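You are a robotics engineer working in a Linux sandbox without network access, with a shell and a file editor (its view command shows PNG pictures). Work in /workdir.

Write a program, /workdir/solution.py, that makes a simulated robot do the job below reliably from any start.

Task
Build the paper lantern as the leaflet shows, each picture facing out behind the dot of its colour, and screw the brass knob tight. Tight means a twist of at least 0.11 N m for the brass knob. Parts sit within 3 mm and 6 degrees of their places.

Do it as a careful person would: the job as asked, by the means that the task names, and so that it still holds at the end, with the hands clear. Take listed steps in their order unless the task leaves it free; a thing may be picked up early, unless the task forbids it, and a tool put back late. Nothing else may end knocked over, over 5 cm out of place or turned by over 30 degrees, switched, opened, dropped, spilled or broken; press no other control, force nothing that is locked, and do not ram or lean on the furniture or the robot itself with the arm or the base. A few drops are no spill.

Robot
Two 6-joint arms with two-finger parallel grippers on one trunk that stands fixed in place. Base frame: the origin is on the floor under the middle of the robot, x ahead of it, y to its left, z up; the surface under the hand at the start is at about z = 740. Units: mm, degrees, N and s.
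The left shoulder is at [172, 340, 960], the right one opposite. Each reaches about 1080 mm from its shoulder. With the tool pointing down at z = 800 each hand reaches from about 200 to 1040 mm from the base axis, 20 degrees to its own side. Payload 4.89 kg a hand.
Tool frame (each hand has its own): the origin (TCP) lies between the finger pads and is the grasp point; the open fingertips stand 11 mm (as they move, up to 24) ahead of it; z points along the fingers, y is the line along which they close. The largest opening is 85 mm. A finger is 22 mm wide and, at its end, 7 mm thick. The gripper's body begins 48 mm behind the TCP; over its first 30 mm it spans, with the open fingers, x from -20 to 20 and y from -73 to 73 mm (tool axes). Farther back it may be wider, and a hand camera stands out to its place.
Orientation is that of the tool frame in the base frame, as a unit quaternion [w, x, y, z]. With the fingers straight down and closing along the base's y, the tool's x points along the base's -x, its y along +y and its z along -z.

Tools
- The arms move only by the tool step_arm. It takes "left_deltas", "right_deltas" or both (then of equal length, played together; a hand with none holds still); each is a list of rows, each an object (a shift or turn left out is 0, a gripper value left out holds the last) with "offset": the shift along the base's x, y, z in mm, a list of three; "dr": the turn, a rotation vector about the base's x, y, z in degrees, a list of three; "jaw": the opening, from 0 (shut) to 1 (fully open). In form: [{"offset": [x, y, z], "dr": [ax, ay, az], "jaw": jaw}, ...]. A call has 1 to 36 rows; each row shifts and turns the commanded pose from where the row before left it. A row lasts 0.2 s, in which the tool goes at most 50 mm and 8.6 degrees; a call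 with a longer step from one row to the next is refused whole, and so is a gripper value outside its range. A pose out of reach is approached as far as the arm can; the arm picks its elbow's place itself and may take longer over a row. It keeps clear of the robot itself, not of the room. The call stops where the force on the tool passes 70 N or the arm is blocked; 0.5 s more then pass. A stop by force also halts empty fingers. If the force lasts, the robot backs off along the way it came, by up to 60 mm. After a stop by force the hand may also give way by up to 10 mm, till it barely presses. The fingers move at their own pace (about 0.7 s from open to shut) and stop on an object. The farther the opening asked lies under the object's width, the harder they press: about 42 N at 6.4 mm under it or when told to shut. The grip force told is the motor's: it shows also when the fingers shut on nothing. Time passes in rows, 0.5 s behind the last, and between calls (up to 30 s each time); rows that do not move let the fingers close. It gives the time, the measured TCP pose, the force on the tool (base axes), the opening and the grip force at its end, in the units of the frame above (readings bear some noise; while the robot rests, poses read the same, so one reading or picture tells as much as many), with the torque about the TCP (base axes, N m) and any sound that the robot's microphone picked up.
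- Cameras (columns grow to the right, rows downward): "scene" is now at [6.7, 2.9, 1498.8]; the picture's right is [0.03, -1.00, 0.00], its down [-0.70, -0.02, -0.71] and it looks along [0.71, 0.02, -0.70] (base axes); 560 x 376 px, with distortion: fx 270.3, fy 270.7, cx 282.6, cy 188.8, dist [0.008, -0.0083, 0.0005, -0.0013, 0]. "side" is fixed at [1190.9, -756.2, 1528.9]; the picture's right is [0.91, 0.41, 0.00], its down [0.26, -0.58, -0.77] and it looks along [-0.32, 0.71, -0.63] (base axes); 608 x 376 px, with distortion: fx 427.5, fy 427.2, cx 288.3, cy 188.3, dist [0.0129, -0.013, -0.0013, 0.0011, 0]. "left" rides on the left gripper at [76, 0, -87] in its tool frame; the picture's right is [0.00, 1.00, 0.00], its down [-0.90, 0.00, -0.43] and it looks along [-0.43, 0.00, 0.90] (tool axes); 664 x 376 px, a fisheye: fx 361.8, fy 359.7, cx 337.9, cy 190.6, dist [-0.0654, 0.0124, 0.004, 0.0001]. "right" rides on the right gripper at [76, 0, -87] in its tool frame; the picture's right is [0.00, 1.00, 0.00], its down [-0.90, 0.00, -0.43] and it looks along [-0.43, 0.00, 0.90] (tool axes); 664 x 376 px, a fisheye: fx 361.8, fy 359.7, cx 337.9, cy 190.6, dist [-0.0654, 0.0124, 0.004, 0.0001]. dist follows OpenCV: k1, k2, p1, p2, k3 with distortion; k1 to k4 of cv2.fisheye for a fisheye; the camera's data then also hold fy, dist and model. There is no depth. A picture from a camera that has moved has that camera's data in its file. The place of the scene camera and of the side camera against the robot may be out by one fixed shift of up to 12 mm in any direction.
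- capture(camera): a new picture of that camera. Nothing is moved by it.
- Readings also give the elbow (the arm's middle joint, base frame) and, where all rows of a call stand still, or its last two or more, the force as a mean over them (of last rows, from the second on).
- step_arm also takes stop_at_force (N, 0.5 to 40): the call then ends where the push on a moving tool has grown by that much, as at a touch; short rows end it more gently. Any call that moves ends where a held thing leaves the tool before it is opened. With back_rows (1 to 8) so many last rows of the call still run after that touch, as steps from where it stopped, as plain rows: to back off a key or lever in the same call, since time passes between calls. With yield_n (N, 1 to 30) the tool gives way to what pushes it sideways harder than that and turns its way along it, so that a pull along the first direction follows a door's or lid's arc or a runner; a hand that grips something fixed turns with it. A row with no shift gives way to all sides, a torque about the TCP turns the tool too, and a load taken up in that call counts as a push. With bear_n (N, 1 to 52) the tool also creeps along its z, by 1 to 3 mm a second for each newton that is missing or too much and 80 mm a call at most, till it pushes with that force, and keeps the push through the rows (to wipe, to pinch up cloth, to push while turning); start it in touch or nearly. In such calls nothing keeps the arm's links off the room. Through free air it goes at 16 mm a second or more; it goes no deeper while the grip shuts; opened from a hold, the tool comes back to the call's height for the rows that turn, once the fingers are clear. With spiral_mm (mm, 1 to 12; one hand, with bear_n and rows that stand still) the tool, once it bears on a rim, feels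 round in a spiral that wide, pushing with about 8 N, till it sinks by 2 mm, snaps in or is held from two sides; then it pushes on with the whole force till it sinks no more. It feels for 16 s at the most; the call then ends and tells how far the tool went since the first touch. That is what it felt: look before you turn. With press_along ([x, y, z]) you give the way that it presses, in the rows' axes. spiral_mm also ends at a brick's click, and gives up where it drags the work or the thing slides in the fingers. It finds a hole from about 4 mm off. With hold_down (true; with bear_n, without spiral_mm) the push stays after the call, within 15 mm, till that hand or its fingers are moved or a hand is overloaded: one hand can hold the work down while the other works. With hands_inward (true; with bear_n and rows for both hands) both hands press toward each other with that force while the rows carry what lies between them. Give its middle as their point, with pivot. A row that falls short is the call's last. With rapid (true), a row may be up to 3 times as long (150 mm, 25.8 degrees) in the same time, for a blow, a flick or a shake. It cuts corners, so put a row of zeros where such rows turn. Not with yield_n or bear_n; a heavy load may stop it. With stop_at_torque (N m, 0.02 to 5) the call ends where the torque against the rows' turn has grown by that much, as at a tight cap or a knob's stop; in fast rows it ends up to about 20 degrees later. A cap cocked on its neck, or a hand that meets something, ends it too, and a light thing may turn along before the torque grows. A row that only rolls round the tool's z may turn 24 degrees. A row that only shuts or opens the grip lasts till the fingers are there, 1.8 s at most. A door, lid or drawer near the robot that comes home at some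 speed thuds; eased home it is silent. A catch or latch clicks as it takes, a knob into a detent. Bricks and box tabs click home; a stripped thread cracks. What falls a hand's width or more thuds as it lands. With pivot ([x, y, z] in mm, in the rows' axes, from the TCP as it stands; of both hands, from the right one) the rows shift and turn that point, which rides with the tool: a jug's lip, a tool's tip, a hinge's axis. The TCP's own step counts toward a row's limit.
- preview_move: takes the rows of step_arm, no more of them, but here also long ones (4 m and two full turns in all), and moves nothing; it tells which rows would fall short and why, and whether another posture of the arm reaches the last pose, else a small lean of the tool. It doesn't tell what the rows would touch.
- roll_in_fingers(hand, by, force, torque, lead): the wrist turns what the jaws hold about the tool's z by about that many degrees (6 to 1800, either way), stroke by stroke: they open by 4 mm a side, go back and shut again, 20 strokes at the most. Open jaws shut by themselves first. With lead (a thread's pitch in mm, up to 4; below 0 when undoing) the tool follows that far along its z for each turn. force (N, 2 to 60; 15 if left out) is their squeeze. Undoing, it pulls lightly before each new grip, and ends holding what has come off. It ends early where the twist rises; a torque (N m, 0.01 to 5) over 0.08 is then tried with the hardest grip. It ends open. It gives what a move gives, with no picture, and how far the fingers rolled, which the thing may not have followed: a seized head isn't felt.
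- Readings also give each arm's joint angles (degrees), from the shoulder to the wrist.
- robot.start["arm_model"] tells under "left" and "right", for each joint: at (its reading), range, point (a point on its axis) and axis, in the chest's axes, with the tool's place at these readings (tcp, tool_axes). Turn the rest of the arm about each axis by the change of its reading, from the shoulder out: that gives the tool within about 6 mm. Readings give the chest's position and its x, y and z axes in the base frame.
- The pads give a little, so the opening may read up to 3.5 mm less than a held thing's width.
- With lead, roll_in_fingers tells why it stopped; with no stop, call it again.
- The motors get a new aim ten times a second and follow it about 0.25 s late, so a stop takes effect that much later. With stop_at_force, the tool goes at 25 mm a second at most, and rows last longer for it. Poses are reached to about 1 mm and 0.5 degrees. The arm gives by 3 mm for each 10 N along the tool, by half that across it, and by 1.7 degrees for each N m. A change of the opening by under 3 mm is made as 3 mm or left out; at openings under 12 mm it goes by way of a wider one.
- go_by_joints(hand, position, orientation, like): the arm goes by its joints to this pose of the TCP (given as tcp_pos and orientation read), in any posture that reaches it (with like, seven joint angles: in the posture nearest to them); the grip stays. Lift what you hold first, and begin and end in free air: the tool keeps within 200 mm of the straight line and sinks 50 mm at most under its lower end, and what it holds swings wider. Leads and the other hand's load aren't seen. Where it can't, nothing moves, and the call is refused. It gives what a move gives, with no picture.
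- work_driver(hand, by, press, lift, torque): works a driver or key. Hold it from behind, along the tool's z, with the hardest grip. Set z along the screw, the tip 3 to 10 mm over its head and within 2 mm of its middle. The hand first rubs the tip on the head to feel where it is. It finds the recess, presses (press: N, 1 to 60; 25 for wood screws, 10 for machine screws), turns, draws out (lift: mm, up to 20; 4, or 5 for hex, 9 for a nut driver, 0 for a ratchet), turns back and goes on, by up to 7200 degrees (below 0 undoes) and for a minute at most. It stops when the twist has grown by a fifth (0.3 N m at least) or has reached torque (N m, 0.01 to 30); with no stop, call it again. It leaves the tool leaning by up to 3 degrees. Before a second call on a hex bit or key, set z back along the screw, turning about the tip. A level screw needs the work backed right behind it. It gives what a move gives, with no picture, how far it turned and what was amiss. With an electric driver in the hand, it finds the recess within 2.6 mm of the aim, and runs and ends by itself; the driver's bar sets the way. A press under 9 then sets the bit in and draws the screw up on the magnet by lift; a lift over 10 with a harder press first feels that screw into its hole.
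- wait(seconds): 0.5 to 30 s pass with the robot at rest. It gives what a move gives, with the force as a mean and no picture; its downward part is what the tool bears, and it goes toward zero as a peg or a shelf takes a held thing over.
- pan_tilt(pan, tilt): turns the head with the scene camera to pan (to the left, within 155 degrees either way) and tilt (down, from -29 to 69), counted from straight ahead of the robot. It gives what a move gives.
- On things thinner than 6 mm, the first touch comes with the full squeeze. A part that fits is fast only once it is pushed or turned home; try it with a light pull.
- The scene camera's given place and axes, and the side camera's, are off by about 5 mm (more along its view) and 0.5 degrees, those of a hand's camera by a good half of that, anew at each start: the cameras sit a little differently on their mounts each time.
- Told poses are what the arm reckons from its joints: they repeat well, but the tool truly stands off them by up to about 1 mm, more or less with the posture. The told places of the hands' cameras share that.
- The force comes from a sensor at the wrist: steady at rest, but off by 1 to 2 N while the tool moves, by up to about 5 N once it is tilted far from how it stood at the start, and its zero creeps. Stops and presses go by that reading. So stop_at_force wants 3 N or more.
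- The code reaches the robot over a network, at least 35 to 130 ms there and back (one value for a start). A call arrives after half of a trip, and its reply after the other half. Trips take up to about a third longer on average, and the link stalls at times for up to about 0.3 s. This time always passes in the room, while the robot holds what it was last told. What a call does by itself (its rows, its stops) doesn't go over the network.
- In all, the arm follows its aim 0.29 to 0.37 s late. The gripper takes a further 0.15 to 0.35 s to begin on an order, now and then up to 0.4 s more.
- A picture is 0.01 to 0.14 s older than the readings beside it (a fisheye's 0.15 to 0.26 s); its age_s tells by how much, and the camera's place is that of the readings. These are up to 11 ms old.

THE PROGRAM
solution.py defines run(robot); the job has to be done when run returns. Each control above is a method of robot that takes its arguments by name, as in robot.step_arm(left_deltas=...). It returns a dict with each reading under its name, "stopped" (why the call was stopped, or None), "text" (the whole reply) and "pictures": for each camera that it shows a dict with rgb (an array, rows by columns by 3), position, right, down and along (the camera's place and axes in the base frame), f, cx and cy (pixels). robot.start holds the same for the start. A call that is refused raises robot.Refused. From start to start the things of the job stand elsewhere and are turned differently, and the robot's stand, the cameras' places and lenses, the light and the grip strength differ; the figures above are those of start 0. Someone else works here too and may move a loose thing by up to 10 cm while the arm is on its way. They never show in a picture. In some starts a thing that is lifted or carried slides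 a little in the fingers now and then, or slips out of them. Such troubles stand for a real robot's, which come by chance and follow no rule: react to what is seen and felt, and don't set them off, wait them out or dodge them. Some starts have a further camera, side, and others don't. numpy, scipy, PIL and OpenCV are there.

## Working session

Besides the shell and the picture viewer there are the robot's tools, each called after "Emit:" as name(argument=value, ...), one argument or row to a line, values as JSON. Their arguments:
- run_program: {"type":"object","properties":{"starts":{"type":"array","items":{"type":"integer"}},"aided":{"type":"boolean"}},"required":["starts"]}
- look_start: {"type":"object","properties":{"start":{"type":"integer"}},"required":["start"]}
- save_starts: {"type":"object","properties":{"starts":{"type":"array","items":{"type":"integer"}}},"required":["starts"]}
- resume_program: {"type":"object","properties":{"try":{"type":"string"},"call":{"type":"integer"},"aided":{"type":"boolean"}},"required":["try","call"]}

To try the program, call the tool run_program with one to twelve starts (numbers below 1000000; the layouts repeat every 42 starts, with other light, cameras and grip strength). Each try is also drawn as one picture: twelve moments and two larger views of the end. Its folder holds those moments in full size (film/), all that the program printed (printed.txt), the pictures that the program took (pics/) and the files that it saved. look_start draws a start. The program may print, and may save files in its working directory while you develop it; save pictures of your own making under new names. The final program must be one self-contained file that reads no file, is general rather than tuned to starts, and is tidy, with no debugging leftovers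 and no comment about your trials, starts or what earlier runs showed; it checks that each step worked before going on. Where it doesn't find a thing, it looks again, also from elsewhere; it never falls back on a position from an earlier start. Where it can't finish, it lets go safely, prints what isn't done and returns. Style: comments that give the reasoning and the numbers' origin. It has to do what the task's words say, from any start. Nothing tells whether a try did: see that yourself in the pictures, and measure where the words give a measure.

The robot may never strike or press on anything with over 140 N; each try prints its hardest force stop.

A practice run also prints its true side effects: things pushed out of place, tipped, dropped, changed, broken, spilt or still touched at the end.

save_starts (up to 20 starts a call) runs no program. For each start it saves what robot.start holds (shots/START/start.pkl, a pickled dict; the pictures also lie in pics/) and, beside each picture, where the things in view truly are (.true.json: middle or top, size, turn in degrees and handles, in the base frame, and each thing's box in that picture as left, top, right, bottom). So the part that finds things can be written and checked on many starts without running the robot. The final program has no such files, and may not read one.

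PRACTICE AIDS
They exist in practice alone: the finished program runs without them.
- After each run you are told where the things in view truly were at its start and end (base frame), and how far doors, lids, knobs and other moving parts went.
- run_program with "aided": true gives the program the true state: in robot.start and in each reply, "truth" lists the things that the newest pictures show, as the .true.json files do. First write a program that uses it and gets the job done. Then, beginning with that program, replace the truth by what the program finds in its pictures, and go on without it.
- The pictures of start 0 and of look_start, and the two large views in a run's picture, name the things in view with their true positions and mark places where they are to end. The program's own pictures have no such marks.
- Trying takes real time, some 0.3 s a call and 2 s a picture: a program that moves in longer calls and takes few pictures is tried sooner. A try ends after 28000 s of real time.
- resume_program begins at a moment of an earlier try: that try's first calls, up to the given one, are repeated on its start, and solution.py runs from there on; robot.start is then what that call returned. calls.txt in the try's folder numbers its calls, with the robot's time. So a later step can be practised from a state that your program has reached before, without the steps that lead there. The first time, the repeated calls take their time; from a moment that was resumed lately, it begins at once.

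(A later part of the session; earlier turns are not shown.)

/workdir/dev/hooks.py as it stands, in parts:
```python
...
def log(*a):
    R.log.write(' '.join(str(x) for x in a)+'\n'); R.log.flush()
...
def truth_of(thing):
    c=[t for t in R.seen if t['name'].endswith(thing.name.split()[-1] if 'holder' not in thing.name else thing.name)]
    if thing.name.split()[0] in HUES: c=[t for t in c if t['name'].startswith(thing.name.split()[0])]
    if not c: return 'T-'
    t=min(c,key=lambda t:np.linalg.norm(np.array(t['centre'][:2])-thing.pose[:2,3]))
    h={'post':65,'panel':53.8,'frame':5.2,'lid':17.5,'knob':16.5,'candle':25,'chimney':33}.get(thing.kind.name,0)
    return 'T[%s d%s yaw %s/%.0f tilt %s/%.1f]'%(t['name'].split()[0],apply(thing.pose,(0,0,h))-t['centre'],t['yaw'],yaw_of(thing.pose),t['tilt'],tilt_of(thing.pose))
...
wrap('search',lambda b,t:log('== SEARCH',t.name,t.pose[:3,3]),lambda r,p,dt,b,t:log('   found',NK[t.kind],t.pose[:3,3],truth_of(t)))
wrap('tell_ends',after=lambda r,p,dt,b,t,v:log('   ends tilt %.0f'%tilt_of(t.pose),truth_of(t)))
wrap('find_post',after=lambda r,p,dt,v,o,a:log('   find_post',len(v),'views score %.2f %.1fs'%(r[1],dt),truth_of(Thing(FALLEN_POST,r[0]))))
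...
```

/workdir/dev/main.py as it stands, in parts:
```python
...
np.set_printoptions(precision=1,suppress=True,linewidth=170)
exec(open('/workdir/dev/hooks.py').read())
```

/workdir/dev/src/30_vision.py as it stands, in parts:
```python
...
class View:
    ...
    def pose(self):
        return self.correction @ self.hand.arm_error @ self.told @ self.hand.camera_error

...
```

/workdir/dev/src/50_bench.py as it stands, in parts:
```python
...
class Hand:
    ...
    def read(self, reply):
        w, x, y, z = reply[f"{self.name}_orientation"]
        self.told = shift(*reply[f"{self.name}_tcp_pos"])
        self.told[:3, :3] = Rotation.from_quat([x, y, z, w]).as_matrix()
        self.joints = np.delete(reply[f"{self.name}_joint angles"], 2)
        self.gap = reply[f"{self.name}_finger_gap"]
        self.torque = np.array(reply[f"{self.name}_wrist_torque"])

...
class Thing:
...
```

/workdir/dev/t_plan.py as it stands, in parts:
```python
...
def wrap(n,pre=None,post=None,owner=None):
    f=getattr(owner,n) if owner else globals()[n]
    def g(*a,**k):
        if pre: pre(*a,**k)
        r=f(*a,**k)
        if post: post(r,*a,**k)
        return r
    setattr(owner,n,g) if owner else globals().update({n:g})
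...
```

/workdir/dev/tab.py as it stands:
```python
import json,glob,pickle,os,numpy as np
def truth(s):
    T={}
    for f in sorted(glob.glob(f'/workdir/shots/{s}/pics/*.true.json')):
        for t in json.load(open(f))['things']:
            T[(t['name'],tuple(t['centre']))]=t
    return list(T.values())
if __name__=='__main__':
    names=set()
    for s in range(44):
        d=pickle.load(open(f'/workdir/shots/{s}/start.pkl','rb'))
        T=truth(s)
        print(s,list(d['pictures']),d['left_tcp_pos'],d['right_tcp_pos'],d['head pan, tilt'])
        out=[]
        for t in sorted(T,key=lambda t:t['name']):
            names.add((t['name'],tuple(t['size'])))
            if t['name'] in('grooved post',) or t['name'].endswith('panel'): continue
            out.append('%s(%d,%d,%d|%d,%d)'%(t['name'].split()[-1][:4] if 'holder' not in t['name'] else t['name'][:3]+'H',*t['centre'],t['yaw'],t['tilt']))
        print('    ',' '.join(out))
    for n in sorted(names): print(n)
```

```bash
cd /workdir/dev; ./py - <<'P'
s=open('hooks.py').read()
a=s.index("wrap('tell_ends'")
s=s[:a]+'''wrap('track_down',after=lambda r,p,dt,b,t,k,v,a:log('   track_down',len(v),'views score %.2f %.1fs'%(r[1],dt),truth_of(_as(t,r[0]))))
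wrap('likely_middle',after=lambda r,p,dt,*a:log('   middle',r[0][:3,3],'votes %.2f %.1fs'%(r[1],dt)))
wrap('drag',after=lambda r,p,dt,b,t:r and log('== DRAGGED',t.name,t.pose[:3,3],truth_of(t)))
def _as(t,pose):
    o=Thing(t.kind,pose); o.name=t.name; return o
'''
open('hooks.py','w').write(s)
P
cat > drops.sh <<'E'
#!/bin/bash
for d in /workdir/runs/$1*; do echo "--- $d"; grep -a -h -E 'DROP|GAVE|found|== choose|track_down|!! (take|put|search)|DRAG|RAKE' $d/log.txt | awk '/DROP/{p=1} p' | sed -e 's/T\[[a-z]* d/d/' -e 's/  */ /g' | cut -c1-${2:-130}; done
E
cat t_plan.py | head -60; echo '{"checkpoints":true,"patch":"/workdir/dev/p_drop.py","drop":{"panel":3},"lift":0.3,"skip":["frame","lid","knob"]}' > cfg.json; cat /workdir/solution.py
```

```text
"""Dry run of the whole build on true layouts: no pictures, no physics; checks reach, paths and gaps."""
exec(open('/workdir/dev/vdev.py').read())
from tab import truth
import json
class FR:
    class Refused(Exception): pass
BASES=json.load(open('/workdir/dev/bases.json'))
def world(s):
    fr=FR(); fr.start=pickle.load(open(f'/workdir/shots/{s}/start.pkl','rb')); b=Bench(fr); T=truth(s)
    P=np.array([t['centre'] for t in T if t['name'].endswith('post')]); d=np.linalg.svd(P-P.mean(0))[2][0]
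    x,y=BASES[str(s)]; B=standing(x,y,TABLE,90 if P[0,1]>y else -90); b.things.append(Thing(BASE,B))
    H=Thing(POST_HOLDER,standing(*P.mean(0)[:2],TABLE,np.degrees(np.arctan2(d[1],d[0]))-90)); b.things.append(H); holders=[H]
    for t in T:
        if t['name'].endswith('panel') and t['name'].split()[0] in('red','green'):
            holders.append(Thing(PANEL_HOLDER,true_pose(t)@shift(54,0,-6))); holders[-1].pose[2,3]=TABLE; b.things.append(holders[-1])
    slots=[p for h in holders for p in slots_of(h)]
    for t in T:
        for k,K in KINDS.items():
            if t['name'].endswith(k) and 'holder' not in k and k!='base':
                th=Thing(K,true_pose(t)); b.things.append(th)
                if K in (POST,PANEL): th.place=min(slots,key=lambda p:apart(p.pose,th.pose)[0])._replace(pose=th.pose)
                if K is PANEL: th.name=t['name'].split()[0]+' panel'
    if not b.all(LEAFLET): b.things.append(Thing(LEAFLET,B@shift(0,360,0)))
    b.walls=[(B@shift(k*780,0,0),np.array([100,900,900]),False) for k in (1,-1)]
    for h in b.hands: h.told=h.parking; h.joints=h.arm.joints(h.pose); h.gap=85
    dots={c:turn(z=a-90) for c,a in (('green',180),('purple',270),('red',90),('yellow',0))}
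    return b,dots
OUT=[]; ST=dict(rows=0)
def play(s,rows,**o):
    b=ST['b']; ST['rows']+=len(rows)+5
    for r in rows:
        T=s.told.copy(); T=turn(*r.get('dr',(0,0,0)))@T; T[:3,3]=s.told[:3,3]+r.get('offset',np.zeros(3))
        lim=3 if o.get('rapid') else 1
        assert np.linalg.norm(r.get('offset',0))<=50*lim and np.linalg.norm(r.get('dr',0))<=8.6*lim,r
        q=s.arm.joints(T,4.5)
        if q is None: OUT.append('!!range%s'%np.round(s.arm.joints(T,999) if s.arm.joints(T,999) is not None else s.joints*1000)); q=s.joints
        if np.abs(q-s.joints).max()>30: OUT.append('!!jump')
        s.told,s.joints=T,q
        if 'jaw' in r: s.gap=max(r['jaw']*OPEN,ST['w'])
        if s.load: s.load.pose=s.pose@inv(s.grip)
        if ST.get('trav'):
            B=s.arm.balls(q,s.balls()); G=b.room(s,s.load).gaps(B)[0]; g=G.min()
            if np.linalg.norm(r.get('offset',np.zeros(3))[:2])>3:
                ST['gap']=min(ST['gap'],g)
                if g<5: OUT.append('<%d:%.0f@%s>'%(G.argmin(),g,np.round(B[0,G.argmin()])))
        if o.get('stop_at_torque'):
            ST['turned']+=np.linalg.norm(r['dr'])
            if ST['turned']>2160: s.torque=np.array([0,0,.2]); return 'torque'
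def feel(s,T,step,force):
    T=T.copy(); hit=False
    if s.load and ST.get('goal') is not None:
        low=ST['goal'][2,3]-(T@inv(s.grip))[2,3]
        if low>0: T[2,3]+=low; hit=True
    s.play(s.rows([T],step,2.0)); return hit
Hand.play=play; Hand.feel=feel; Hand.look=lambda s:None
confirm=measure_grip=by_the_base=lambda *a:None
search=lambda b,t:OUT.append('[raked %s]'%np.round(t.pose[:2,3]))
follow=has_caught=tighten=lambda *a:True
def wrap(n,pre=None,post=None,owner=None):
    f=getattr(owner,n) if owner else globals()[n]
exec(open('/workdir/dev/main.py').read())
```

Emit:
run_program(
  starts=[1182,1183,1184,1185,1186,1187],
  aided=true,
)

```text
start 1182: the program ran to its end; ended at 1035 s after 498 calls; force stops 0; side effects: none; picture: runs/036_start1182/film.png
truly, at the start (base frame, mm): battery candle middle [622.0, 31.0, 765.0], turned -26.0 degrees; frosted glass chimney middle [525.0, 429.0, 773.0], turned -158.0 degrees; grooved post middle [797.0, 223.0, 812.0], turned 85.0 degrees; grooved post middle [747.0, 227.0, 812.0], turned -5.0 degrees; grooved post middle [698.0, 231.0, 812.0], turned -95.0 degrees; grooved post middle [648.0, 236.0, 812.0], turned -5.0 degrees; yellow ginkgo panel middle [770.0, -442.0, 800.0], turned 126.0 degrees; red maple panel middle [584.0, -432.0, 800.0], turned 79.0 degrees; green bamboo panel middle [834.0, -529.0, 800.0], turned 126.0 degrees; purple violet panel middle [605.0, -326.0, 800.0], turned 79.0 degrees; top frame middle [823.0, -257.0, 745.0], turned 77.0 degrees; lantern lid middle [552.0, 251.0, 757.0], turned 169.0 degrees; brass knob middle [690.0, 86.0, 751.0], turned 19.0 degrees; panel holder middle [595.0, -379.0, 754.0], turned 79.0 degrees; post holder middle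 [723.0, 229.0, 749.0], turned 85.0 degrees; leaflet middle [397.0, -61.0, 873.0], turned 95.0 degrees
truly, at the end (base frame, mm): battery candle middle [749.0, -101.0, 784.0], turned -26.0 degrees; frosted glass chimney middle [750.0, -100.0, 791.0], turned 121.0 degrees; grooved post middle [702.0, -52.0, 812.0], turned -89.0 degrees; grooved post middle [702.0, -148.0, 812.0], turned 0.0 degrees; grooved post middle [798.0, -52.0, 812.0], turned 180.0 degrees; grooved post middle [798.0, -148.0, 812.0], turned 89.0 degrees; yellow ginkgo panel middle [798.0, -100.0, 812.0], turned 90.0 degrees; red maple panel middle [751.0, -52.0, 812.0], turned -180.0 degrees; green bamboo panel middle [758.0, -324.0, 751.0], turned -49.0 degrees; purple violet panel middle [749.0, -147.0, 812.0], turned 0.0 degrees; top frame middle [823.0, -257.0, 745.0], turned 76.0 degrees; lantern lid middle [552.0, 251.0, 757.0], turned 169.0 degrees; brass knob middle [690.0, 86.0, 751.0], turned 19.0 degrees
Trying again: the green panel has left the fingers.
Trying again: the green panel has left the fingers.
Trying again: the green panel does not go in.
GAVE UP green panel the right arm did not get through: None
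Trying again: the purple panel has left the fingers.
Trying again: the red panel has left the fingers.
The lantern is built and its knob is tight.
calls 498 clock 1035 real 1047 cpu 127

start 1183: the program ran to its end; ended at 1317 s after 564 calls; force stops 0; side effects: none; picture: runs/036_start1183/film.png
truly, at the start (base frame, mm): battery candle middle [847.0, 16.0, 765.0], turned -103.0 degrees; frosted glass chimney middle [841.0, 134.0, 773.0], turned 131.0 degrees; grooved post middle [754.0, 345.0, 812.0], turned 84.0 degrees; grooved post middle [705.0, 350.0, 812.0], turned -6.0 degrees; grooved post middle [655.0, 355.0, 812.0], turned -96.0 degrees; grooved post middle [605.0, 360.0, 812.0], turned -6.0 degrees; yellow ginkgo panel middle [828.0, -445.0, 800.0], turned 84.0 degrees; red maple panel middle [581.0, -432.0, 800.0], turned 97.0 degrees; green bamboo panel middle [816.0, -552.0, 800.0], turned 84.0 degrees; purple violet panel middle [567.0, -325.0, 800.0], turned 97.0 degrees; top frame middle [791.0, -253.0, 745.0], turned 178.0 degrees; lantern lid middle [653.0, 167.0, 757.0], turned 125.0 degrees; brass knob middle [653.0, 48.0, 751.0], turned 177.0 degrees; panel holder middle [574.0, -378.0, 754.0], turned 97.0 degrees; panel holder middle [822.0, -498.0, 754.0], turned 84.0 degrees; post holder middle [680.0, 353.0, 749.0], turned 84.0 degrees
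truly, at the end (base frame, mm): battery candle middle [749.0, -100.0, 784.0], turned -104.0 degrees; frosted glass chimney middle [749.0, -100.0, 791.0], turned 130.0 degrees; grooved post middle [798.0, -148.0, 812.0], turned 90.0 degrees; grooved post middle [702.0, -148.0, 812.0], turned 0.0 degrees; grooved post middle [798.0, -52.0, 812.0], turned 179.0 degrees; grooved post middle [702.0, -52.0, 812.0], turned -90.0 degrees; yellow ginkgo panel middle [798.0, -101.0, 812.0], turned 90.0 degrees; red maple panel middle [750.0, -52.0, 812.0], turned -180.0 degrees; green bamboo panel middle [702.0, -101.0, 812.0], turned -90.0 degrees; purple violet panel middle [750.0, -148.0, 812.0], turned 0.0 degrees; top frame middle [793.0, -257.0, 745.0], turned -177.0 degrees; lantern lid middle [653.0, 167.0, 757.0], turned 125.0 degrees; brass knob middle [653.0, 48.0, 751.0], turned 177.0 degrees; panel holder middle [574.0, -379.0, 754.0], turned 98.0 degrees
Trying again: the green panel has left the fingers.
Trying again: the purple panel has left the fingers.
Trying again: the red panel has left the fingers.
The lantern is built and its knob is tight.
calls 564 clock 1317 real 1337 cpu 243

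start 1184: the program ran to its end; ended at 1006 s after 416 calls; force stops 0; side effects: none; picture: runs/036_start1184/film.png
truly, at the start (base frame, mm): battery candle middle [985.0, 260.0, 765.0], turned -165.0 degrees; frosted glass chimney middle [501.0, 265.0, 773.0], turned 68.0 degrees; grooved post middle [812.0, 339.0, 812.0], turned 71.0 degrees; grooved post middle [765.0, 355.0, 812.0], turned -19.0 degrees; grooved post middle [718.0, 372.0, 812.0], turned -109.0 degrees; grooved post middle [671.0, 388.0, 812.0], turned -19.0 degrees; yellow ginkgo panel middle [745.0, -416.0, 800.0], turned 90.0 degrees; red maple panel middle [657.0, -450.0, 800.0], turned 81.0 degrees; green bamboo panel middle [745.0, -524.0, 800.0], turned 90.0 degrees; purple violet panel middle [673.0, -343.0, 800.0], turned 81.0 degrees; top frame middle [938.0, -364.0, 745.0], turned -172.0 degrees; lantern lid middle [786.0, 200.0, 757.0], turned 26.0 degrees; brass knob middle [774.0, 104.0, 751.0], turned -175.0 degrees; panel holder middle [665.0, -396.0, 754.0], turned 81.0 degrees; leaflet middle [496.0, -42.0, 873.0], turned 103.0 degrees; panel holder middle [745.0, -470.0, 754.0], turned 90.0 degrees
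truly, at the end (base frame, mm): battery candle middle [800.0, -100.0, 783.0], turned 175.0 degrees; frosted glass chimney middle [801.0, -100.0, 791.0], turned 48.0 degrees; grooved post middle [848.0, -148.0, 812.0], turned 89.0 degrees; grooved post middle [752.0, -148.0, 812.0], turned -1.0 degrees; grooved post middle [752.0, -52.0, 812.0], turned -90.0 degrees; grooved post middle [848.0, -52.0, 812.0], turned -180.0 degrees; yellow ginkgo panel middle [848.0, -100.0, 812.0], turned 90.0 degrees; red maple panel middle [658.0, -440.0, 808.0], turned 82.0 degrees; green bamboo panel middle [634.0, -553.0, 742.0], turned -96.0 degrees; purple violet panel middle [822.0, -248.0, 742.0], turned -70.0 degrees; top frame middle [938.0, -364.0, 745.0], turned -172.0 degrees; lantern lid middle [786.0, 200.0, 757.0], turned 26.0 degrees; brass knob middle [774.0, 104.0, 751.0], turned -175.0 degrees
Trying again: the chimney has left the fingers.
Trying again: the green panel has left the fingers.
GAVE UP green panel the right arm did not get through: None
Trying again: the right arm did not get through: None.
Trying again: the purple panel has left the fingers.
GAVE UP purple panel the purple panel could not be put in
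Trying again: the red panel has left the fingers.
GAVE UP red panel the right arm did not get through: None
Trying again: the right arm did not get through: None.
The lantern is built and its knob is tight.
calls 416 clock 1006 real 1045 cpu 206

start 1185: the program ran to its end; ended at 614 s after 275 calls; force stops 0; side effects: none; picture: runs/036_start1185/film.png
truly, at the start (base frame, mm): battery candle middle [915.0, 1.0, 765.0], turned 62.0 degrees; frosted glass chimney middle [501.0, 214.0, 773.0], turned 130.0 degrees; grooved post middle [913.0, 374.0, 812.0], turned 89.0 degrees; grooved post middle [863.0, 375.0, 812.0], turned -1.0 degrees; grooved post middle [813.0, 376.0, 812.0], turned -91.0 degrees; grooved post middle [763.0, 377.0, 812.0], turned -1.0 degrees; yellow ginkgo panel middle [703.0, -376.0, 800.0], turned 87.0 degrees; red maple panel middle [628.0, -377.0, 800.0], turned 89.0 degrees; green bamboo panel middle [698.0, -484.0, 800.0], turned 87.0 degrees; purple violet panel middle [630.0, -269.0, 800.0], turned 89.0 degrees; top frame middle [836.0, -309.0, 745.0], turned 30.0 degrees; lantern lid middle [745.0, 100.0, 757.0], turned -85.0 degrees; brass knob middle [640.0, -57.0, 751.0], turned -148.0 degrees; panel holder middle [701.0, -430.0, 754.0], turned 87.0 degrees; panel holder middle [629.0, -323.0, 754.0], turned 89.0 degrees; leaflet middle [478.0, -176.0, 873.0], turned 90.0 degrees
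truly, at the end (base frame, mm): battery candle middle [800.0, -100.0, 783.0], turned 62.0 degrees; frosted glass chimney middle [800.0, -100.0, 791.0], turned 110.0 degrees; grooved post middle [848.0, -148.0, 812.0], turned 90.0 degrees; grooved post middle [752.0, -52.0, 812.0], turned -90.0 degrees; grooved post middle [848.0, -52.0, 812.0], turned -179.0 degrees; grooved post middle [752.0, -148.0, 812.0], turned 0.0 degrees; yellow ginkgo panel middle [849.0, -101.0, 812.0], turned 90.0 degrees; red maple panel middle [615.0, -70.0, 742.0], turned 0.0 degrees; green bamboo panel middle [745.0, -264.0, 750.0], turned 174.0 degrees; purple violet panel middle [800.0, -148.0, 812.0], turned -1.0 degrees; top frame middle [837.0, -309.0, 745.0], turned 30.0 degrees; lantern lid middle [745.0, 100.0, 757.0], turned -85.0 degrees; brass knob middle [670.0, -113.0, 751.0], turned 131.0 degrees; leaflet middle [478.0, -176.0, 873.0], turned 90.0 degrees
Trying again: the green panel has left the fingers.
GAVE UP green panel no hand can bring the green panel to its place
Trying again: the purple panel has left the fingers.
Trying again: the red panel has left the fingers.
GAVE UP red panel no hand can bring the red panel to its place
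The lantern is built and its knob is tight.
calls 275 clock 614 real 666 cpu 89

start 1186: the program ran to its end; ended at 640 s after 282 calls; force stops 0; side effects: none; picture: runs/036_start1186/film.png
truly, at the start (base frame, mm): battery candle middle [746.0, -130.0, 765.0], turned -69.0 degrees; frosted glass chimney middle [626.0, -234.0, 773.0], turned 86.0 degrees; grooved post middle [669.0, -475.0, 812.0], turned -70.0 degrees; grooved post middle [716.0, -458.0, 812.0], turned -160.0 degrees; grooved post middle [763.0, -442.0, 812.0], turned 110.0 degrees; grooved post middle [810.0, -425.0, 812.0], turned -160.0 degrees; yellow ginkgo panel middle [627.0, 370.0, 800.0], turned -69.0 degrees; red maple panel middle [806.0, 370.0, 800.0], turned -92.0 degrees; green bamboo panel middle [589.0, 471.0, 800.0], turned -69.0 degrees; purple violet panel middle [802.0, 262.0, 800.0], turned -92.0 degrees; top frame middle [496.0, 177.0, 745.0], turned -117.0 degrees; lantern lid middle [454.0, 11.0, 757.0], turned -23.0 degrees; brass knob middle [756.0, 38.0, 751.0], turned 112.0 degrees; panel holder middle [804.0, 316.0, 754.0], turned -92.0 degrees; panel holder middle [608.0, 420.0, 754.0], turned -69.0 degrees; post holder middle [739.0, -450.0, 749.0], turned -70.0 degrees
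truly, at the end (base frame, mm): battery candle middle [650.0, 0.0, 784.0], turned -69.0 degrees; frosted glass chimney middle [650.0, 0.0, 791.0], turned 107.0 degrees; grooved post middle [602.0, 48.0, 812.0], turned -90.0 degrees; grooved post middle [602.0, -48.0, 812.0], turned 0.0 degrees; grooved post middle [698.0, -48.0, 812.0], turned 90.0 degrees; grooved post middle [698.0, 48.0, 812.0], turned -180.0 degrees; yellow ginkgo panel middle [602.0, 0.0, 812.0], turned -90.0 degrees; red maple panel middle [623.0, 191.0, 751.0], turned 57.0 degrees; green bamboo panel middle [606.0, 266.0, 759.0], turned -145.0 degrees; purple violet panel middle [649.0, 48.0, 812.0], turned -180.0 degrees; top frame middle [491.0, 179.0, 745.0], turned -118.0 degrees; lantern lid middle [454.0, 11.0, 757.0], turned -23.0 degrees; brass knob middle [756.0, 38.0, 751.0], turned 112.0 degrees
Trying again: the green panel has left the fingers.
GAVE UP green panel the left arm did not get through: None
Trying again: the left arm did not get through: None.
Trying again: the purple panel has left the fingers.
Trying again: the red panel has left the fingers.
GAVE UP red panel the left arm did not get through: None
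Trying again: the left arm did not get through: None.
The lantern is built and its knob is tight.
calls 282 clock 640 real 683 cpu 98

start 1187: the program ran to its end; ended at 1020 s after 469 calls; force stops 0; side effects: none; picture: runs/036_start1187/film.png
truly, at the start (base frame, mm): battery candle middle [688.0, 358.0, 765.0], turned 159.0 degrees; frosted glass chimney middle [808.0, 271.0, 773.0], turned 70.0 degrees; grooved post middle [938.0, 420.0, 812.0], turned 67.0 degrees; grooved post middle [892.0, 440.0, 812.0], turned -23.0 degrees; grooved post middle [846.0, 460.0, 812.0], turned -113.0 degrees; grooved post middle [800.0, 480.0, 812.0], turned -23.0 degrees; yellow ginkgo panel middle [800.0, -315.0, 800.0], turned 92.0 degrees; red maple panel middle [710.0, -287.0, 800.0], turned 106.0 degrees; green bamboo panel middle [805.0, -423.0, 800.0], turned 92.0 degrees; purple violet panel middle [679.0, -184.0, 800.0], turned 106.0 degrees; top frame middle [967.0, -306.0, 745.0], turned -142.0 degrees; lantern lid middle [702.0, 128.0, 757.0], turned -9.0 degrees; brass knob middle [836.0, 109.0, 751.0], turned -12.0 degrees; leaflet middle [493.0, -23.0, 873.0], turned 93.0 degrees; panel holder middle [695.0, -236.0, 754.0], turned 106.0 degrees; post holder middle [869.0, 450.0, 749.0], turned 67.0 degrees
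truly, at the end (base frame, mm): battery candle middle [849.0, 0.0, 784.0], turned 139.0 degrees; frosted glass chimney middle [851.0, -1.0, 791.0], turned 50.0 degrees; grooved post middle [898.0, -48.0, 812.0], turned 90.0 degrees; grooved post middle [898.0, 48.0, 812.0], turned -180.0 degrees; grooved post middle [802.0, 48.0, 812.0], turned -90.0 degrees; grooved post middle [802.0, -48.0, 812.0], turned 0.0 degrees; yellow ginkgo panel middle [899.0, 1.0, 812.0], turned 90.0 degrees; red maple panel middle [849.0, 48.0, 812.0], turned 180.0 degrees; green bamboo panel middle [802.0, 1.0, 812.0], turned -90.0 degrees; purple violet panel middle [851.0, -48.0, 812.0], turned 0.0 degrees; top frame middle [967.0, -306.0, 745.0], turned -142.0 degrees; lantern lid middle [702.0, 128.0, 757.0], turned -9.0 degrees; brass knob middle [836.0, 109.0, 751.0], turned -12.0 degrees
Trying again: the green panel has left the fingers.
Trying again: the purple panel has left the fingers.
Trying again: the purple panel does not go in.
Trying again: the purple panel is not where it was.
Trying again: the red panel has left the fingers.
Trying again: the red panel has left the fingers.
The lantern is built and its knob is tight.
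calls 469 clock 1020 real 1011 cpu 105
```

```bash
cd /workdir/dev; ./drops.sh 036 150
```

```text
--- /workdir/runs/036_start1182
DROP green panel row 11
 track_down 5 views score 0.56 4.8s d[-0.4 0.1 0.8] yaw 122.0/-58 tilt 90/89.5]
 found FALLEN_PANEL [ 853.1 -636.6 742.1] d[-0.4 0.1 0.1] yaw 122.0/-58 tilt 90/90.0]
== choose green panel [ 853.1 -636.6 742.1] None 7.0s
 track_down 5 views score 0.52 4.9s d[ 0.1 -0.1 -0.5] yaw 122.0/-58 tilt 90/90.0]
 found FALLEN_PANEL [ 843.7 -672.9 742.1] d[ 0.1 -0.1 0.1] yaw 122.0/-58 tilt 90/90.0]
== DRAGGED green panel [ 843.7 -672.9 742.1] d[ 0.1 -0.1 0.1] yaw 122.0/-58 tilt 90/90.0]
== choose green panel [ 843.7 -672.9 742.1] right lean 75 cost 5.7 [ 412. -413. 742.1] 6.2s
== choose green panel [ 412. -413. 742.1] right lean 40 cost 5.8 [ 833.6 -528.2 746. ] 0.3s
== choose green panel [ 832.8 -527.5 746. ] right lean 15 cost 1.1 SEAT 0.2s
 track_down 5 views score 0.57 4.5s d[-0.6 -0.8 0.9] yaw -8.0/-8 tilt 90/89.3]
 found FALLEN_PANEL [ 940.4 -641.2 742.1] d[-0.6 -0.8 0.1] yaw -8.0/-8 tilt 90/90.0]
== choose green panel [ 940.4 -641.2 742.1] right lean 85 cost 6.5 [ 412. -413. 742.1] 6.5s
== choose green panel [ 412. -413. 742.1] right lean 40 cost 5.8 [ 833.7 -528.7 746. ] 0.3s
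 !! track_down Trouble the right arm did not get through: None
 !! search Trouble the right arm did not get through: None
GAVE UP green panel the right arm did not get through: None d[-199.3 -71.7 -8.9] yaw -49.0/-90 tilt 84/90.0]
== choose purple panel [ 605.4 -326.5 746. ] right lean 15 cost 1.0 SEAT 0.2s
DROP purple panel lift 7
== choose purple panel [ 606.3 -326.4 746.2] right lean 15 cost 1.1 SEAT 0.2s
== choose red panel [ 583.4 -431.8 746. ] right lean 15 cost 0.9 SEAT 0.1s
DROP red panel lift 5
== choose red panel [ 583.4 -431.6 746. ] right lean 15 cost 1.0 SEAT 0.2s
== choose yellow panel [ 770. -441.5 746. ] right lean 15 cost 1.1 SEAT 0.1s
--- /workdir/runs/036_start1183
DROP green panel row 27
 track_down 5 views score 0.52 7.2s d[-0.5 -1.4 0.2] yaw -35.0/145 tilt 72/71.3]
 found FALLEN_PANEL [ 650.8 -209.7 741. ] d[-0.5 -1.4 0.2] yaw -35.0/145 tilt 72/71.3]
== choose green panel [ 650.8 -209.7 741. ] None 0.0s
 track_down 5 views score 0.52 8.0s d[-1.5 -0.9 -1. ] yaw -48.0/132 tilt 79/79.0]
 found FALLEN_PANEL [ 673. -239.8 746.8] d[-1.5 -0.9 -1. ] yaw -48.0/132 tilt 79/79.0]
== DRAGGED green panel [ 673. -239.8 746.8] d[-1.5 -0.9 -1. ] yaw -48.0/132 tilt 79/79.0]
== choose green panel [ 673. -239.8 746.8] None 0.0s
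 track_down 5 views score 0.59 7.5s d[-0.9 -0.3 0.1] yaw -52.0/128 tilt 90/89.8]
 found FALLEN_PANEL [ 699.3 -275. 742.1] d[-0.9 -0.3 0.1] yaw -52.0/128 tilt 90/90.0]
== DRAGGED green panel [ 699.3 -275. 742.1] d[-0.9 -0.3 0.1] yaw -52.0/128 tilt 90/90.0]
== choose green panel [ 699.3 -275. 742.1] right lean -65 cost 4.4 [ 662. -463. 742.1] 6.2s
== choose green panel [ 662. -463. 742.1] right lean 40 cost 4.9 [ 814.8 -553.7 746. ] 0.2s
== choose green panel [ 815.7 -553.7 746.2] right lean 15 cost 1.3 SEAT 0.2s
== choose purple panel [ 566.4 -326.2 746. ] right lean 15 cost 1.1 SEAT 0.3s
DROP purple panel row 9
 track_down 5 views score 0.57 6.3s d[-1.9 -1.5 0. ] yaw -39.0/141 tilt 96/96.3]
 found FALLEN_PANEL [ 712.1 -291.2 753.9] d[-1.9 -1.5 0. ] yaw -39.0/141 tilt 96/96.3]
== choose purple panel [ 712.1 -291.2 753.9] None 0.0s
 track_down 5 views score 0.60 6.9s d[-0.8 -0.5 -0. ] yaw -39.0/140 tilt 96/95.7]
 found FALLEN_PANEL [ 713.2 -292.3 753.3] d[-0.8 -0.5 -0. ] yaw -39.0/140 tilt 96/95.7]
== DRAGGED purple panel [ 713.2 -292.3 753.3] d[-0.8 -0.5 -0. ] yaw -39.0/140 tilt 96/95.7]
== choose purple panel [ 713.2 -292.3 753.3] None 0.0s
 track_down 5 views score 0.61 7.0s d[-1.1 -1. 0.1] yaw -40.0/140 tilt 96/95.8]
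 found FALLEN_PANEL [ 715. -295.7 753.5] d[-1.1 -1. 0.1] yaw -40.0/140 tilt 96/95.8]
== DRAGGED purple panel [ 715. -295.7 753.5] d[-1.1 -1. 0.1] yaw -40.0/140 tilt 96/95.8]
== choose purple panel [ 715. -295.7 753.5] None 0.0s
 track_down 5 views score 0.59 6.9s d[-1.4 -0.3 -0.4] yaw -40.0/140 tilt 96/95.4]
 found FALLEN_PANEL [ 716.9 -299.2 752.7] d[-1.4 -0.3 -0.4] yaw -40.0/140 tilt 96/95.4]
== DRAGGED purple panel [ 716.9 -299.2 752.7] d[-1.4 -0.3 -0.4] yaw -40.0/140 tilt 96/95.4]
== choose purple panel [ 716.9 -299.2 752.7] None 0.0s
 track_down 5 views score 0.61 7.4s d[-1.3 -0.8 -0.2] yaw -40.0/140 tilt 96/95.5]
 found FALLEN_PANEL [ 720.1 -303.8 753. ] d[-1.3 -0.8 -0.2] yaw -40.0/140 tilt 96/95.5]
== DRAGGED purple panel [ 720.1 -303.8 753. ] d[-1.3 -0.8 -0.2] yaw -40.0/140 tilt 96/95.5]
== choose purple panel [ 720.1 -303.8 753. ] None 0.0s
 track_down 5 views score 0.53 4.9s d[-0.6 -0.1 -0.2] yaw -41.0/139 tilt 95/94.0]
 found FALLEN_PANEL [ 719.6 -306.6 750.6] d[-0.6 -0.1 -0.2] yaw -41.0/139 tilt 95/94.0]
== DRAGGED purple panel [ 719.6 -306.6 750.6] d[-0.6 -0.1 -0.2] yaw -41.0/139 tilt 95/94.0]
== choose purple panel [ 719.6 -306.6 750.6] None 0.0s
 track_down 5 views score 0.52 4.5s d[-0.6 -1. -0.1] yaw -41.0/139 tilt 90/89.3]
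 found FALLEN_PANEL [ 724.9 -326.6 742.1] d[-0.6 -1. 0.1] yaw -41.0/139 tilt 90/90.0]
== DRAGGED purple panel [ 724.9 -326.6 742.1] d[-0.6 -1. 0.1] yaw -41.0/139 tilt 90/90.0]
== choose purple panel [ 724.9 -326.6 742.1] right lean -65 cost 4.4 [ 662. -463. 742.1] 3.8s
== choose purple panel [ 662. -463. 742.1] right lean 40 cost 4.9 [ 815.5 -553. 746. ] 0.2s
== choose purple panel [ 816.1 -553.1 746.1] right lean 5 cost 1.4 SEAT 0.2s
== choose red panel [ 579. -433.5 746. ] right lean 15 cost 1.0 SEAT 0.2s
DROP red panel lift 5
 track_down 7 views score 0.36 8.4s d[ -0.7 -2.7 -12. ] yaw 98.0/-83 tilt 11/169.6]
 found FALLEN_PANEL [ 576.8 -418.1 847.9] d[ -0.7 -2.7 -12. ] yaw 98.0/-83 tilt 11/169.6]
== choose red panel [ 576.8 -418.1 847.9] None 0.0s
 track_down 7 views score 0.02 7.8s d[ 291.9 -306.2 -18.1] yaw 98.0/95 tilt 0/91.6]
 track_down 13 views score 0.51 11.7s d[-1.1 -1. -1.1] yaw 98.0/98 tilt 0/0.4]
 found PANEL [ 580.2 -434.3 745.1] d[-1.1 -1. -1.1] yaw 98.0/98 tilt 0/0.4]
== DRAGGED red panel [ 580.2 -434.3 745.1] d[-1.1 -1. -1.1] yaw 98.0/98 tilt 0/0.4]
== choose red panel [ 580.2 -434.3 745.1] right lean 15 cost 1.0 SEAT 0.1s
== choose yellow panel [ 827.1 -446.2 746. ] right lean 15 cost 1.3 SEAT 0.2s
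--- /workdir/runs/036_start1184
DROP green panel row 12
 track_down 7 views score 0.27 10.8s d[-2. -2.1 0.3] yaw -115.0/58 tilt 90/90.3]
 found FALLEN_PANEL [ 673.8 -578.6 782.5] d[-2. -2.1 0.3] yaw -115.0/58 tilt 90/90.3]
== choose green panel [ 673.8 -578.6 782.5] None 0.0s
GAVE UP green panel the right arm did not get through: None d[-2. -2.1 0.3] yaw -115.0/58 tilt 90/90.3]
== choose purple panel [ 672.7 -343.3 746. ] right lean 15 cost 1.1 SEAT 0.2s
== choose purple panel [ 672.7 -343.3 746. ] right lean -5 cost 2.2 SEAT 0.3s
DROP purple panel row 9
 track_down 5 views score 0.50 5.4s d[-0.6 -0.6 -0.8] yaw -68.0/-68 tilt 90/88.8]
 found FALLEN_PANEL [ 830.5 -216.8 750.1] d[-0.6 -0.6 -0.8] yaw -68.0/-68 tilt 90/88.8]
== choose purple panel [ 830.5 -216.8 750.1] None 0.0s
 track_down 5 views score 0.58 5.9s d[-0. -0.9 -0. ] yaw -68.0/-68 tilt 90/89.6]
 found FALLEN_PANEL [ 831.2 -217.2 751.6] d[-0. -0.9 -0. ] yaw -68.0/-68 tilt 90/89.6]
== DRAGGED purple panel [ 831.2 -217.2 751.6] d[-0. -0.9 -0. ] yaw -68.0/-68 tilt 90/89.6]
== choose purple panel [ 831.2 -217.2 751.6] None 0.0s
 track_down 5 views score 0.66 5.7s d[-0.3 -0.6 -0.2] yaw -68.0/-68 tilt 90/89.4]
 found FALLEN_PANEL [ 830.9 -218. 751.2] d[-0.3 -0.6 -0.2] yaw -68.0/-68 tilt 90/89.4]
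== DRAGGED purple panel [ 830.9 -218. 751.2] d[-0.3 -0.6 -0.2] yaw -68.0/-68 tilt 90/89.4]
== choose purple panel [ 830.9 -218. 751.2] None 0.0s
 track_down 5 views score 0.66 5.2s d[-0.1 -1. -0.3] yaw -68.0/-68 tilt 90/89.5]
 found FALLEN_PANEL [ 831.1 -218.3 751.3] d[-0.1 -1. -0.3] yaw -68.0/-68 tilt 90/89.5]
== DRAGGED purple panel [ 831.1 -218.3 751.3] d[-0.1 -1. -0.3] yaw -68.0/-68 tilt 90/89.5]
== choose purple panel [ 831.1 -218.3 751.3] None 0.0s
 track_down 5 views score 0.66 5.6s d[-0.1 -0.3 -0.3] yaw -68.0/-68 tilt 90/89.5]
 found FALLEN_PANEL [ 831.1 -218.6 751.2] d[-0.1 -0.3 -0.3] yaw -68.0/-68 tilt 90/89.5]
== DRAGGED purple panel [ 831.1 -218.6 751.2] d[-0.1 -0.3 -0.3] yaw -68.0/-68 tilt 90/89.5]
== choose purple panel [ 831.1 -218.6 751.2] None 0.0s
 track_down 5 views score 0.66 5.5s d[-0. -0.7 -0.2] yaw -67.0/-68 tilt 90/89.5]
 found FALLEN_PANEL [ 831.2 -219.1 751.4] d[-0. -0.7 -0.2] yaw -67.0/-68 tilt 90/89.5]
== DRAGGED purple panel [ 831.2 -219.1 751.4] d[-0. -0.7 -0.2] yaw -67.0/-68 tilt 90/89.5]
== choose purple panel [ 831.2 -219.1 751.4] None 0.0s
 track_down 5 views score 0.57 5.4s d[-0.1 -0.2 -0.7] yaw -67.0/-68 tilt 90/89.5]
 found FALLEN_PANEL [ 831.1 -219.5 750.9] d[-0.1 -0.2 -0.7] yaw -67.0/-68 tilt 90/89.5]
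== DRAGGED purple panel [ 831.1 -219.5 750.9] d[-0.1 -0.2 -0.7] yaw -67.0/-68 tilt 90/89.5]
== choose purple panel [ 831.1 -219.5 750.9] None 0.0s
 track_down 5 views score 0.59 5.5s d[ 0.1 -0.6 -0.6] yaw -67.0/-68 tilt 90/89.8]
 found FALLEN_PANEL [ 831.3 -219.9 751.2] d[ 0.1 -0.6 -0.6] yaw -67.0/-68 tilt 90/89.8]
== DRAGGED purple panel [ 831.3 -219.9 751.2] d[ 0.1 -0.6 -0.6] yaw -67.0/-68 tilt 90/89.8]
== choose purple panel [ 831.3 -219.9 751.2] None 0.0s
 track_down 5 views score 0.58 5.2s d[-0.9 -0.2 -0.5] yaw -70.0/-70 tilt 90/89.7]
 found FALLEN_PANEL [ 770.6 -266.7 742.1] d[-0.9 -0.2 0.1] yaw -70.0/-70 tilt 90/90.0]
== DRAGGED purple panel [ 770.6 -266.7 742.1] d[-0.9 -0.2 0.1] yaw -70.0/-70 tilt 90/90.0]
GAVE UP purple panel the purple panel could not be put in d[-0.9 -0.2 0.1] yaw -70.0/-70 tilt 90/90.0]
== choose red panel [ 656.2 -450.3 746. ] right lean 15 cost 1.0 SEAT 0.1s
DROP red panel lift 9
 track_down 7 views score 0.52 6.6s d[ -32.2 -114.8 -26.6] yaw 81.0/35 tilt 14/89.9]
 found FALLEN_PANEL [ 674.6 -577.4 781.3] d[ -32.2 -114.8 -26.6] yaw 81.0/35 tilt 14/89.9]
== choose red panel [ 674.6 -577.4 781.3] None 0.0s
GAVE UP red panel the right arm did not get through: None d[ -32.2 -114.8 -26.6] yaw 81.0/35 tilt 14/89.9]
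== choose yellow panel [ 745.3 -416.6 746. ] right lean 15 cost 1.2 SEAT 0.2s
== choose yellow panel [ 745.3 -416.6 746. ] right lean 5 cost 1.6 SEAT 0.1s
--- /workdir/runs/036_start1185
DROP green panel row 29
 track_down 5 views score 0.47 6.9s d[-0.8 -1.1 -0.4] yaw 174.0/174 tilt 84/84.3]
 found FALLEN_PANEL [ 750.6 -210.9 744.3] d[-0.8 -1.1 -0.4] yaw 174.0/174 tilt 84/84.3]
== choose green panel [ 750.6 -210.9 744.3] None 0.0s
== RAKE green panel [ 750.6 -210.9 744.3]
GAVE UP green panel no hand can bring the green panel to its place d[-0.8 -1.1 -0.4] yaw 174.0/174 tilt 84/84.3]
== choose purple panel [ 630. -268.8 746. ] right lean 15 cost 1.1 SEAT 0.3s
DROP purple panel lift 10
== choose purple panel [ 629.6 -268. 746. ] right lean 15 cost 1.1 SEAT 0.3s
== choose red panel [ 628.1 -377.3 746. ] right lean 15 cost 1.0 SEAT 0.2s
DROP red panel row 10
 track_down 5 views score 0.56 6.6s d[ 130.1 -194.8 7.9] yaw 0.0/174 tilt 90/84.5]
 found FALLEN_PANEL [ 751.5 -211.6 744.7] d[ 130.1 -194.8 7.9] yaw 0.0/174 tilt 90/84.5]
== choose red panel [ 751.5 -211.6 744.7] None 0.0s
== RAKE red panel [ 751.5 -211.6 744.7]
GAVE UP red panel no hand can bring the red panel to its place d[ 130.1 -194.8 7.9] yaw 0.0/174 tilt 90/84.5]
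== choose yellow panel [ 703.4 -375.6 746. ] right lean 15 cost 1.2 SEAT 0.2s
--- /workdir/runs/036_start1186
DROP green panel row 8
 track_down 5 views score 0.53 7.5s d[0.2 0.3 0.7] yaw -175.0/163 tilt 90/89.9]
 found FALLEN_PANEL [582.8 330.9 782.6] d[0.2 0.3 0.7] yaw -175.0/163 tilt 90/89.9]
== choose green panel [582.8 330.9 782.6] None 0.0s
GAVE UP green panel the left arm did not get through: None d[-1.8 0.3 0.7] yaw -175.0/163 tilt 90/89.9]
== choose purple panel [803.2 261.9 746. ] left lean 15 cost 1.0 SEAT 0.2s
== choose purple panel [803.2 261.9 746. ] left lean -5 cost 2.2 SEAT 0.4s
DROP purple panel lift 7
== choose purple panel [804.1 262.8 746.2] left lean -5 cost 2.3 SEAT 0.3s
== choose red panel [805.7 370.2 746. ] left lean 10 cost 1.1 SEAT 0.3s
DROP red panel row 13
 track_down 5 views score 0.46 8.1s d[-0.1 0.1 -0.5] yaw -27.0/152 tilt 83/82.9]
 found FALLEN_PANEL [653.2 135.6 780.8] d[-0.1 0.1 -0.5] yaw -27.0/152 tilt 83/82.9]
== choose red panel [653.2 135.6 780.8] None 0.0s
GAVE UP red panel the left arm did not get through: None d[-0.1 1.1 -0.5] yaw -37.0/152 tilt 83/82.9]
== choose yellow panel [626.1 370.5 746. ] left lean 10 cost 1.2 SEAT 0.3s
== choose yellow panel [626.1 370.5 746. ] left lean 15 cost 1.3 SEAT 0.2s
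--- /workdir/runs/036_start1187
DROP green panel lift 4
== choose green panel [ 805.3 -422.4 746. ] right lean 15 cost 1.2 SEAT 0.2s
== choose purple panel [ 679.9 -183.3 746. ] right lean 15 cost 1.1 SEAT 0.4s
DROP purple panel row 15
 track_down 5 views score 0.55 5.8s d[ 0.4 0.4 -0.3] yaw -62.0/118 tilt 90/90.0]
 found FALLEN_PANEL [ 819.9 -141.3 742.1] d[0.4 0.4 0.1] yaw -62.0/118 tilt 90/90.0]
== choose purple panel [ 819.9 -141.3 742.1] right lean 60 cost 4.8 [ 804.4 -421.9 746. ] 0.3s
== choose purple panel [ 819.9 -141.3 742.1] right lean 60 cost 7.8 [ 804.4 -421.9 746. ] 3.2s
== choose purple panel [ 804.8 -422.6 745.8] right lean 10 cost 1.3 SEAT 0.3s
 found PANEL [ 806. -423.2 745.8] d[ 2.1 -0.8 -0.4] yaw 92.0/90 tilt 1/0.4]
== choose purple panel [ 806. -423.2 745.8] right lean 10 cost 1.3 SEAT 0.2s
== choose red panel [ 710.9 -287.7 746. ] right lean 15 cost 1.0 SEAT 0.2s
== choose red panel [ 709.6 -288.7 745.9] right lean 15 cost 1.0 SEAT 0.2s
DROP red panel row 0
 track_down 5 views score 0.55 7.4s d[ 0.1 -0.7 -0.8] yaw 108.0/-72 tilt 20/20.0]
 found PANEL [ 710. -293.4 765.7] d[ 0.1 -0.7 -0.8] yaw 108.0/108 tilt 20/20.0]
== choose red panel [ 710. -293.4 765.7] right lean 15 cost 2.4 SEAT 0.4s
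== choose yellow panel [ 800.3 -315. 746. ] right lean 35 cost 3.2 SEAT 0.3s
```

```bash
cd /workdir/runs/036_start1184; cat ../../dev/devtools.py | head -60; grep -a -n -A22 'found FALLEN_PANEL \[ 673' log.txt | cut -c1-220; echo; grep -a -A14 'DRAGGED purple panel \[ 831.2 -217' log.txt | cut -c1-260
```

```text
"""Development-only wrapper: logs calls and keeps pictures with the readings beside them."""
import pickle, time, numpy as np, json, os
class Logged:
    def __init__(s,robot,verbose=True):
        s._r=robot; s.start=robot.start; s.Refused=robot.Refused; s.n=0; s.last=robot.start; s.truth={}; s.verbose=verbose; s.t0=time.time()
        os.makedirs('cap',exist_ok=True); s._truth(robot.start)
        s.log=open('log.txt','w')
    def _truth(s,r):
        s.seen=r.get('truth') or []
    def __getattr__(s,name):
        f=getattr(s._r,name)
        def call(**kw):
            r=f(**kw); s.n+=1; s._truth(r)
            if name=='capture':
                pickle.dump(dict(pic=r['pictures'][kw['camera']],camera=kw['camera'],reading={k:v for k,v in s.last.items() if k not in('pictures','text','arm_model')},truth=r.get('truth')),open('cap/%04d.pkl'%s.n,'wb'))
                line='#%d capture %s'%(s.n,kw['camera'])
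            else:
                s.last=r
                h='left' if ('left_deltas' in kw or kw.get('hand')=='left') else 'right'
                opts={k:(v if not k.endswith('deltas') else '%d rows'%len(v)) for k,v in kw.items()}
                extra=[f'{k}:{v}' for k,v in r.items() if not k.startswith(('left','right','chest','head','text','clock','pictures','truth','stopped','stops so far'))]
                line='#%d t=%.0f %s %s -> %s F%s T%s gap %s/%s %s %s'%(s.n,r['clock'],name if name!='step_arm' else '',' '.join(f'{k}={v}' for k,v in opts.items()),r[h+'_tcp_pos'],r[h+'_ft_force'],r[h+'_wrist_torque'],r[h+'_finger_gap'],r[h+'_grip_force'],(r['stopped'] or '').replace('the force on the tool changed by as much as was asked','TOUCH').split('; the commanded')[0],' '.join(extra))
            if s.verbose: print(line)
            else: s.log.write(line+'\n'); s.log.flush()
            return r
        return call
344:   found FALLEN_PANEL [ 673.8 -578.6  782.5] T[green d[-2.  -2.1  0.3] yaw -115.0/58 tilt 90/90.3]
345-== choose green panel [ 673.8 -578.6  782.5]  None 0.0s
346-#213 t=504  right_deltas=36 rows -> [626.1, -554.0, 863.8] F[0.0, 0.0, 0.7] T[0.0, -0.02, 0.01] gap 0.0/16.5  
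347-#214 t=506  right_deltas=5 rows -> [625.4, -553.9, 848.5] F[-7.3, 3.0, 35.6] T[0.06, 0.16, 0.02] gap 0.0/10.0  
348-   !! drag Trouble the right arm did not get through: None
349-   !! install Trouble the right arm did not get through: None
350-GAVE UP green panel the right arm did not get through: None T[green d[-2.  -2.1  0.3] yaw -115.0/58 tilt 90/90.3]
351-#215 t=508  left_deltas=1 rows -> [330.0, 430.0, 1130.2] F[-0.8, -0.2, 0.5] T[0.04, -0.12, -0.02] gap 31.7/0.0  
352-CHECKPOINT 215
353-== choose purple panel [ 672.7 -343.3  746. ]  right lean 15 cost 1.1 SEAT 0.2s
354-#216 t=512  right_deltas=12 rows -> [672.3, -347.6, 900.2] F[0.4, 0.8, 0.7] T[-0.14, 0.04, 0.02] gap 19.8/0.0  
355-== choose purple panel [ 672.7 -343.3  746. ]  right lean -5 cost 2.2 SEAT 0.3s
356-#217 t=514  right_deltas=6 rows -> [673.0, -341.0, 914.9] F[-0.3, 0.2, 1.0] T[-0.01, -0.04, 0.0] gap 19.8/0.1  
357-#218 capture right
358-   follow purple panel True moved (-0.0 -0.1 -0.0|-0.1 0.0 0.1) off (-0.3 0.0 -0.0|-0.1 0.0 -0.0) sup 0.83 0.82 T[purple d[-0.4 -0.6 -0.2] yaw 81.0/81 tilt 0/0.1]
359-   confirm purple panel (-0.3 0.0 -0.0|-0.1 0.0 -0.0) sup  T[purple d[-0.4 -0.6 -0.2] yaw 81.0/81 tilt 0/0.1]
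360-#219 t=516  right_deltas=3 rows -> [672.9, -342.9, 912.2] F[-0.1, 0.1, 0.8] T[-0.01, -0.01, 0.0] gap 19.8/0.1  
361-#220 t=519  right_deltas=12 rows stop_at_force=6.0 -> [673.2, -341.9, 860.9] F[0.0, 0.4, 0.8] T[-0.07, -0.01, 0.02] gap 19.8/0.0  
362-#221 capture right
363-   follow purple panel True moved (0.0 -0.1 -0.0|-0.1 -0.0 -0.1) off (-0.3 -0.1 -0.0|-0.2 0.0 -0.1) sup 0.88 0.88 T[purple d[-0.4 -0.6 -0.2] yaw 81.0/81 tilt 0/0.2]
364-   confirm purple panel (0.1 -0.1 -0.0|-0.1 -0.0 -0.1) sup  T[purple d[-0.4 -0.6 -0.2] yaw 81.0/81 tilt 0/0.2]
365-#222 t=520  right_deltas=3 rows -> [672.1, -342.0, 856.9] F[-0.3, 0.0, 0.8] T[-0.01, -0.08, 0.01] gap 19.8/0.0  
366-#223 t=522  right_deltas=1 rows -> [672.3, -342.0, 857.0] F[0.5, -0.2, 0.7] T[0.0, -0.14, 0.03] gap 3.8/16.2  

== DRAGGED purple panel [ 831.2 -217.2  751.6] T[purple d[-0.  -0.9 -0. ] yaw -68.0/-68 tilt 90/89.6]
== choose purple panel [ 831.2 -217.2  751.6]  None 0.0s
#259 t=616  right_deltas=28 rows -> [893.8, -228.0, 829.8] F[-0.1, 0.2, 0.6] T[-0.02, -0.03, 0.01] gap 0.0/15.4  
#260 t=619  right_deltas=12 rows stop_at_force=4.0 -> [894.1, -228.0, 776.3] F[0.1, 0.5, 0.6] T[-0.08, 0.0, 0.02] gap 0.0/15.5  
#261 t=621  right_deltas=14 rows stop_at_force=3.0 -> [894.2, -227.9, 772.4] F[0.5, 0.5, 1.3] T[-0.09, 0.07, 0.03] gap 0.0/15.8 stopped in row 8 (right hand): TOUCH 
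#262 t=625  right_deltas=17 rows bear_n=3.0 press_along=[0, 0, -1] -> [838.3, -283.5, 764.1] F[0.1, 0.5, 4.3] T[0.01, 0.06, 0.0] gap 0.0/16.1  
#263 t=628  right_deltas=8 rows -> [837.9, -283.7, 832.1] F[0.4, 0.3, 0.0] T[-0.07, 0.05, 0.0] gap 0.0/15.5  
== SEARCH purple panel [ 774.4 -273.3  742.1]
#264 t=631  right_deltas=6 rows -> [816.4, -345.8, 950.0] F[0.7, 0.5, 0.2] T[-0.08, 0.08, 0.01] gap 84.8/0.1  
#265 capture right
#266 t=634  right_deltas=7 rows -> [760.0, -247.9, 964.9] F[0.4, -0.5, 0.8] T[0.1, 0.09, 0.01] gap 84.8/0.1  
#267 capture right
   middle [ 879.2 -198.3  753.6] votes 3.10 1.0s
#268 t=638  right_deltas=7 rows -> [864.5, -172.2, 871.4] F[0.1, -0.7, 0.9] T[0.13, 0.04, 0.04] gap 84.8/0.0  
#269 capture right
```

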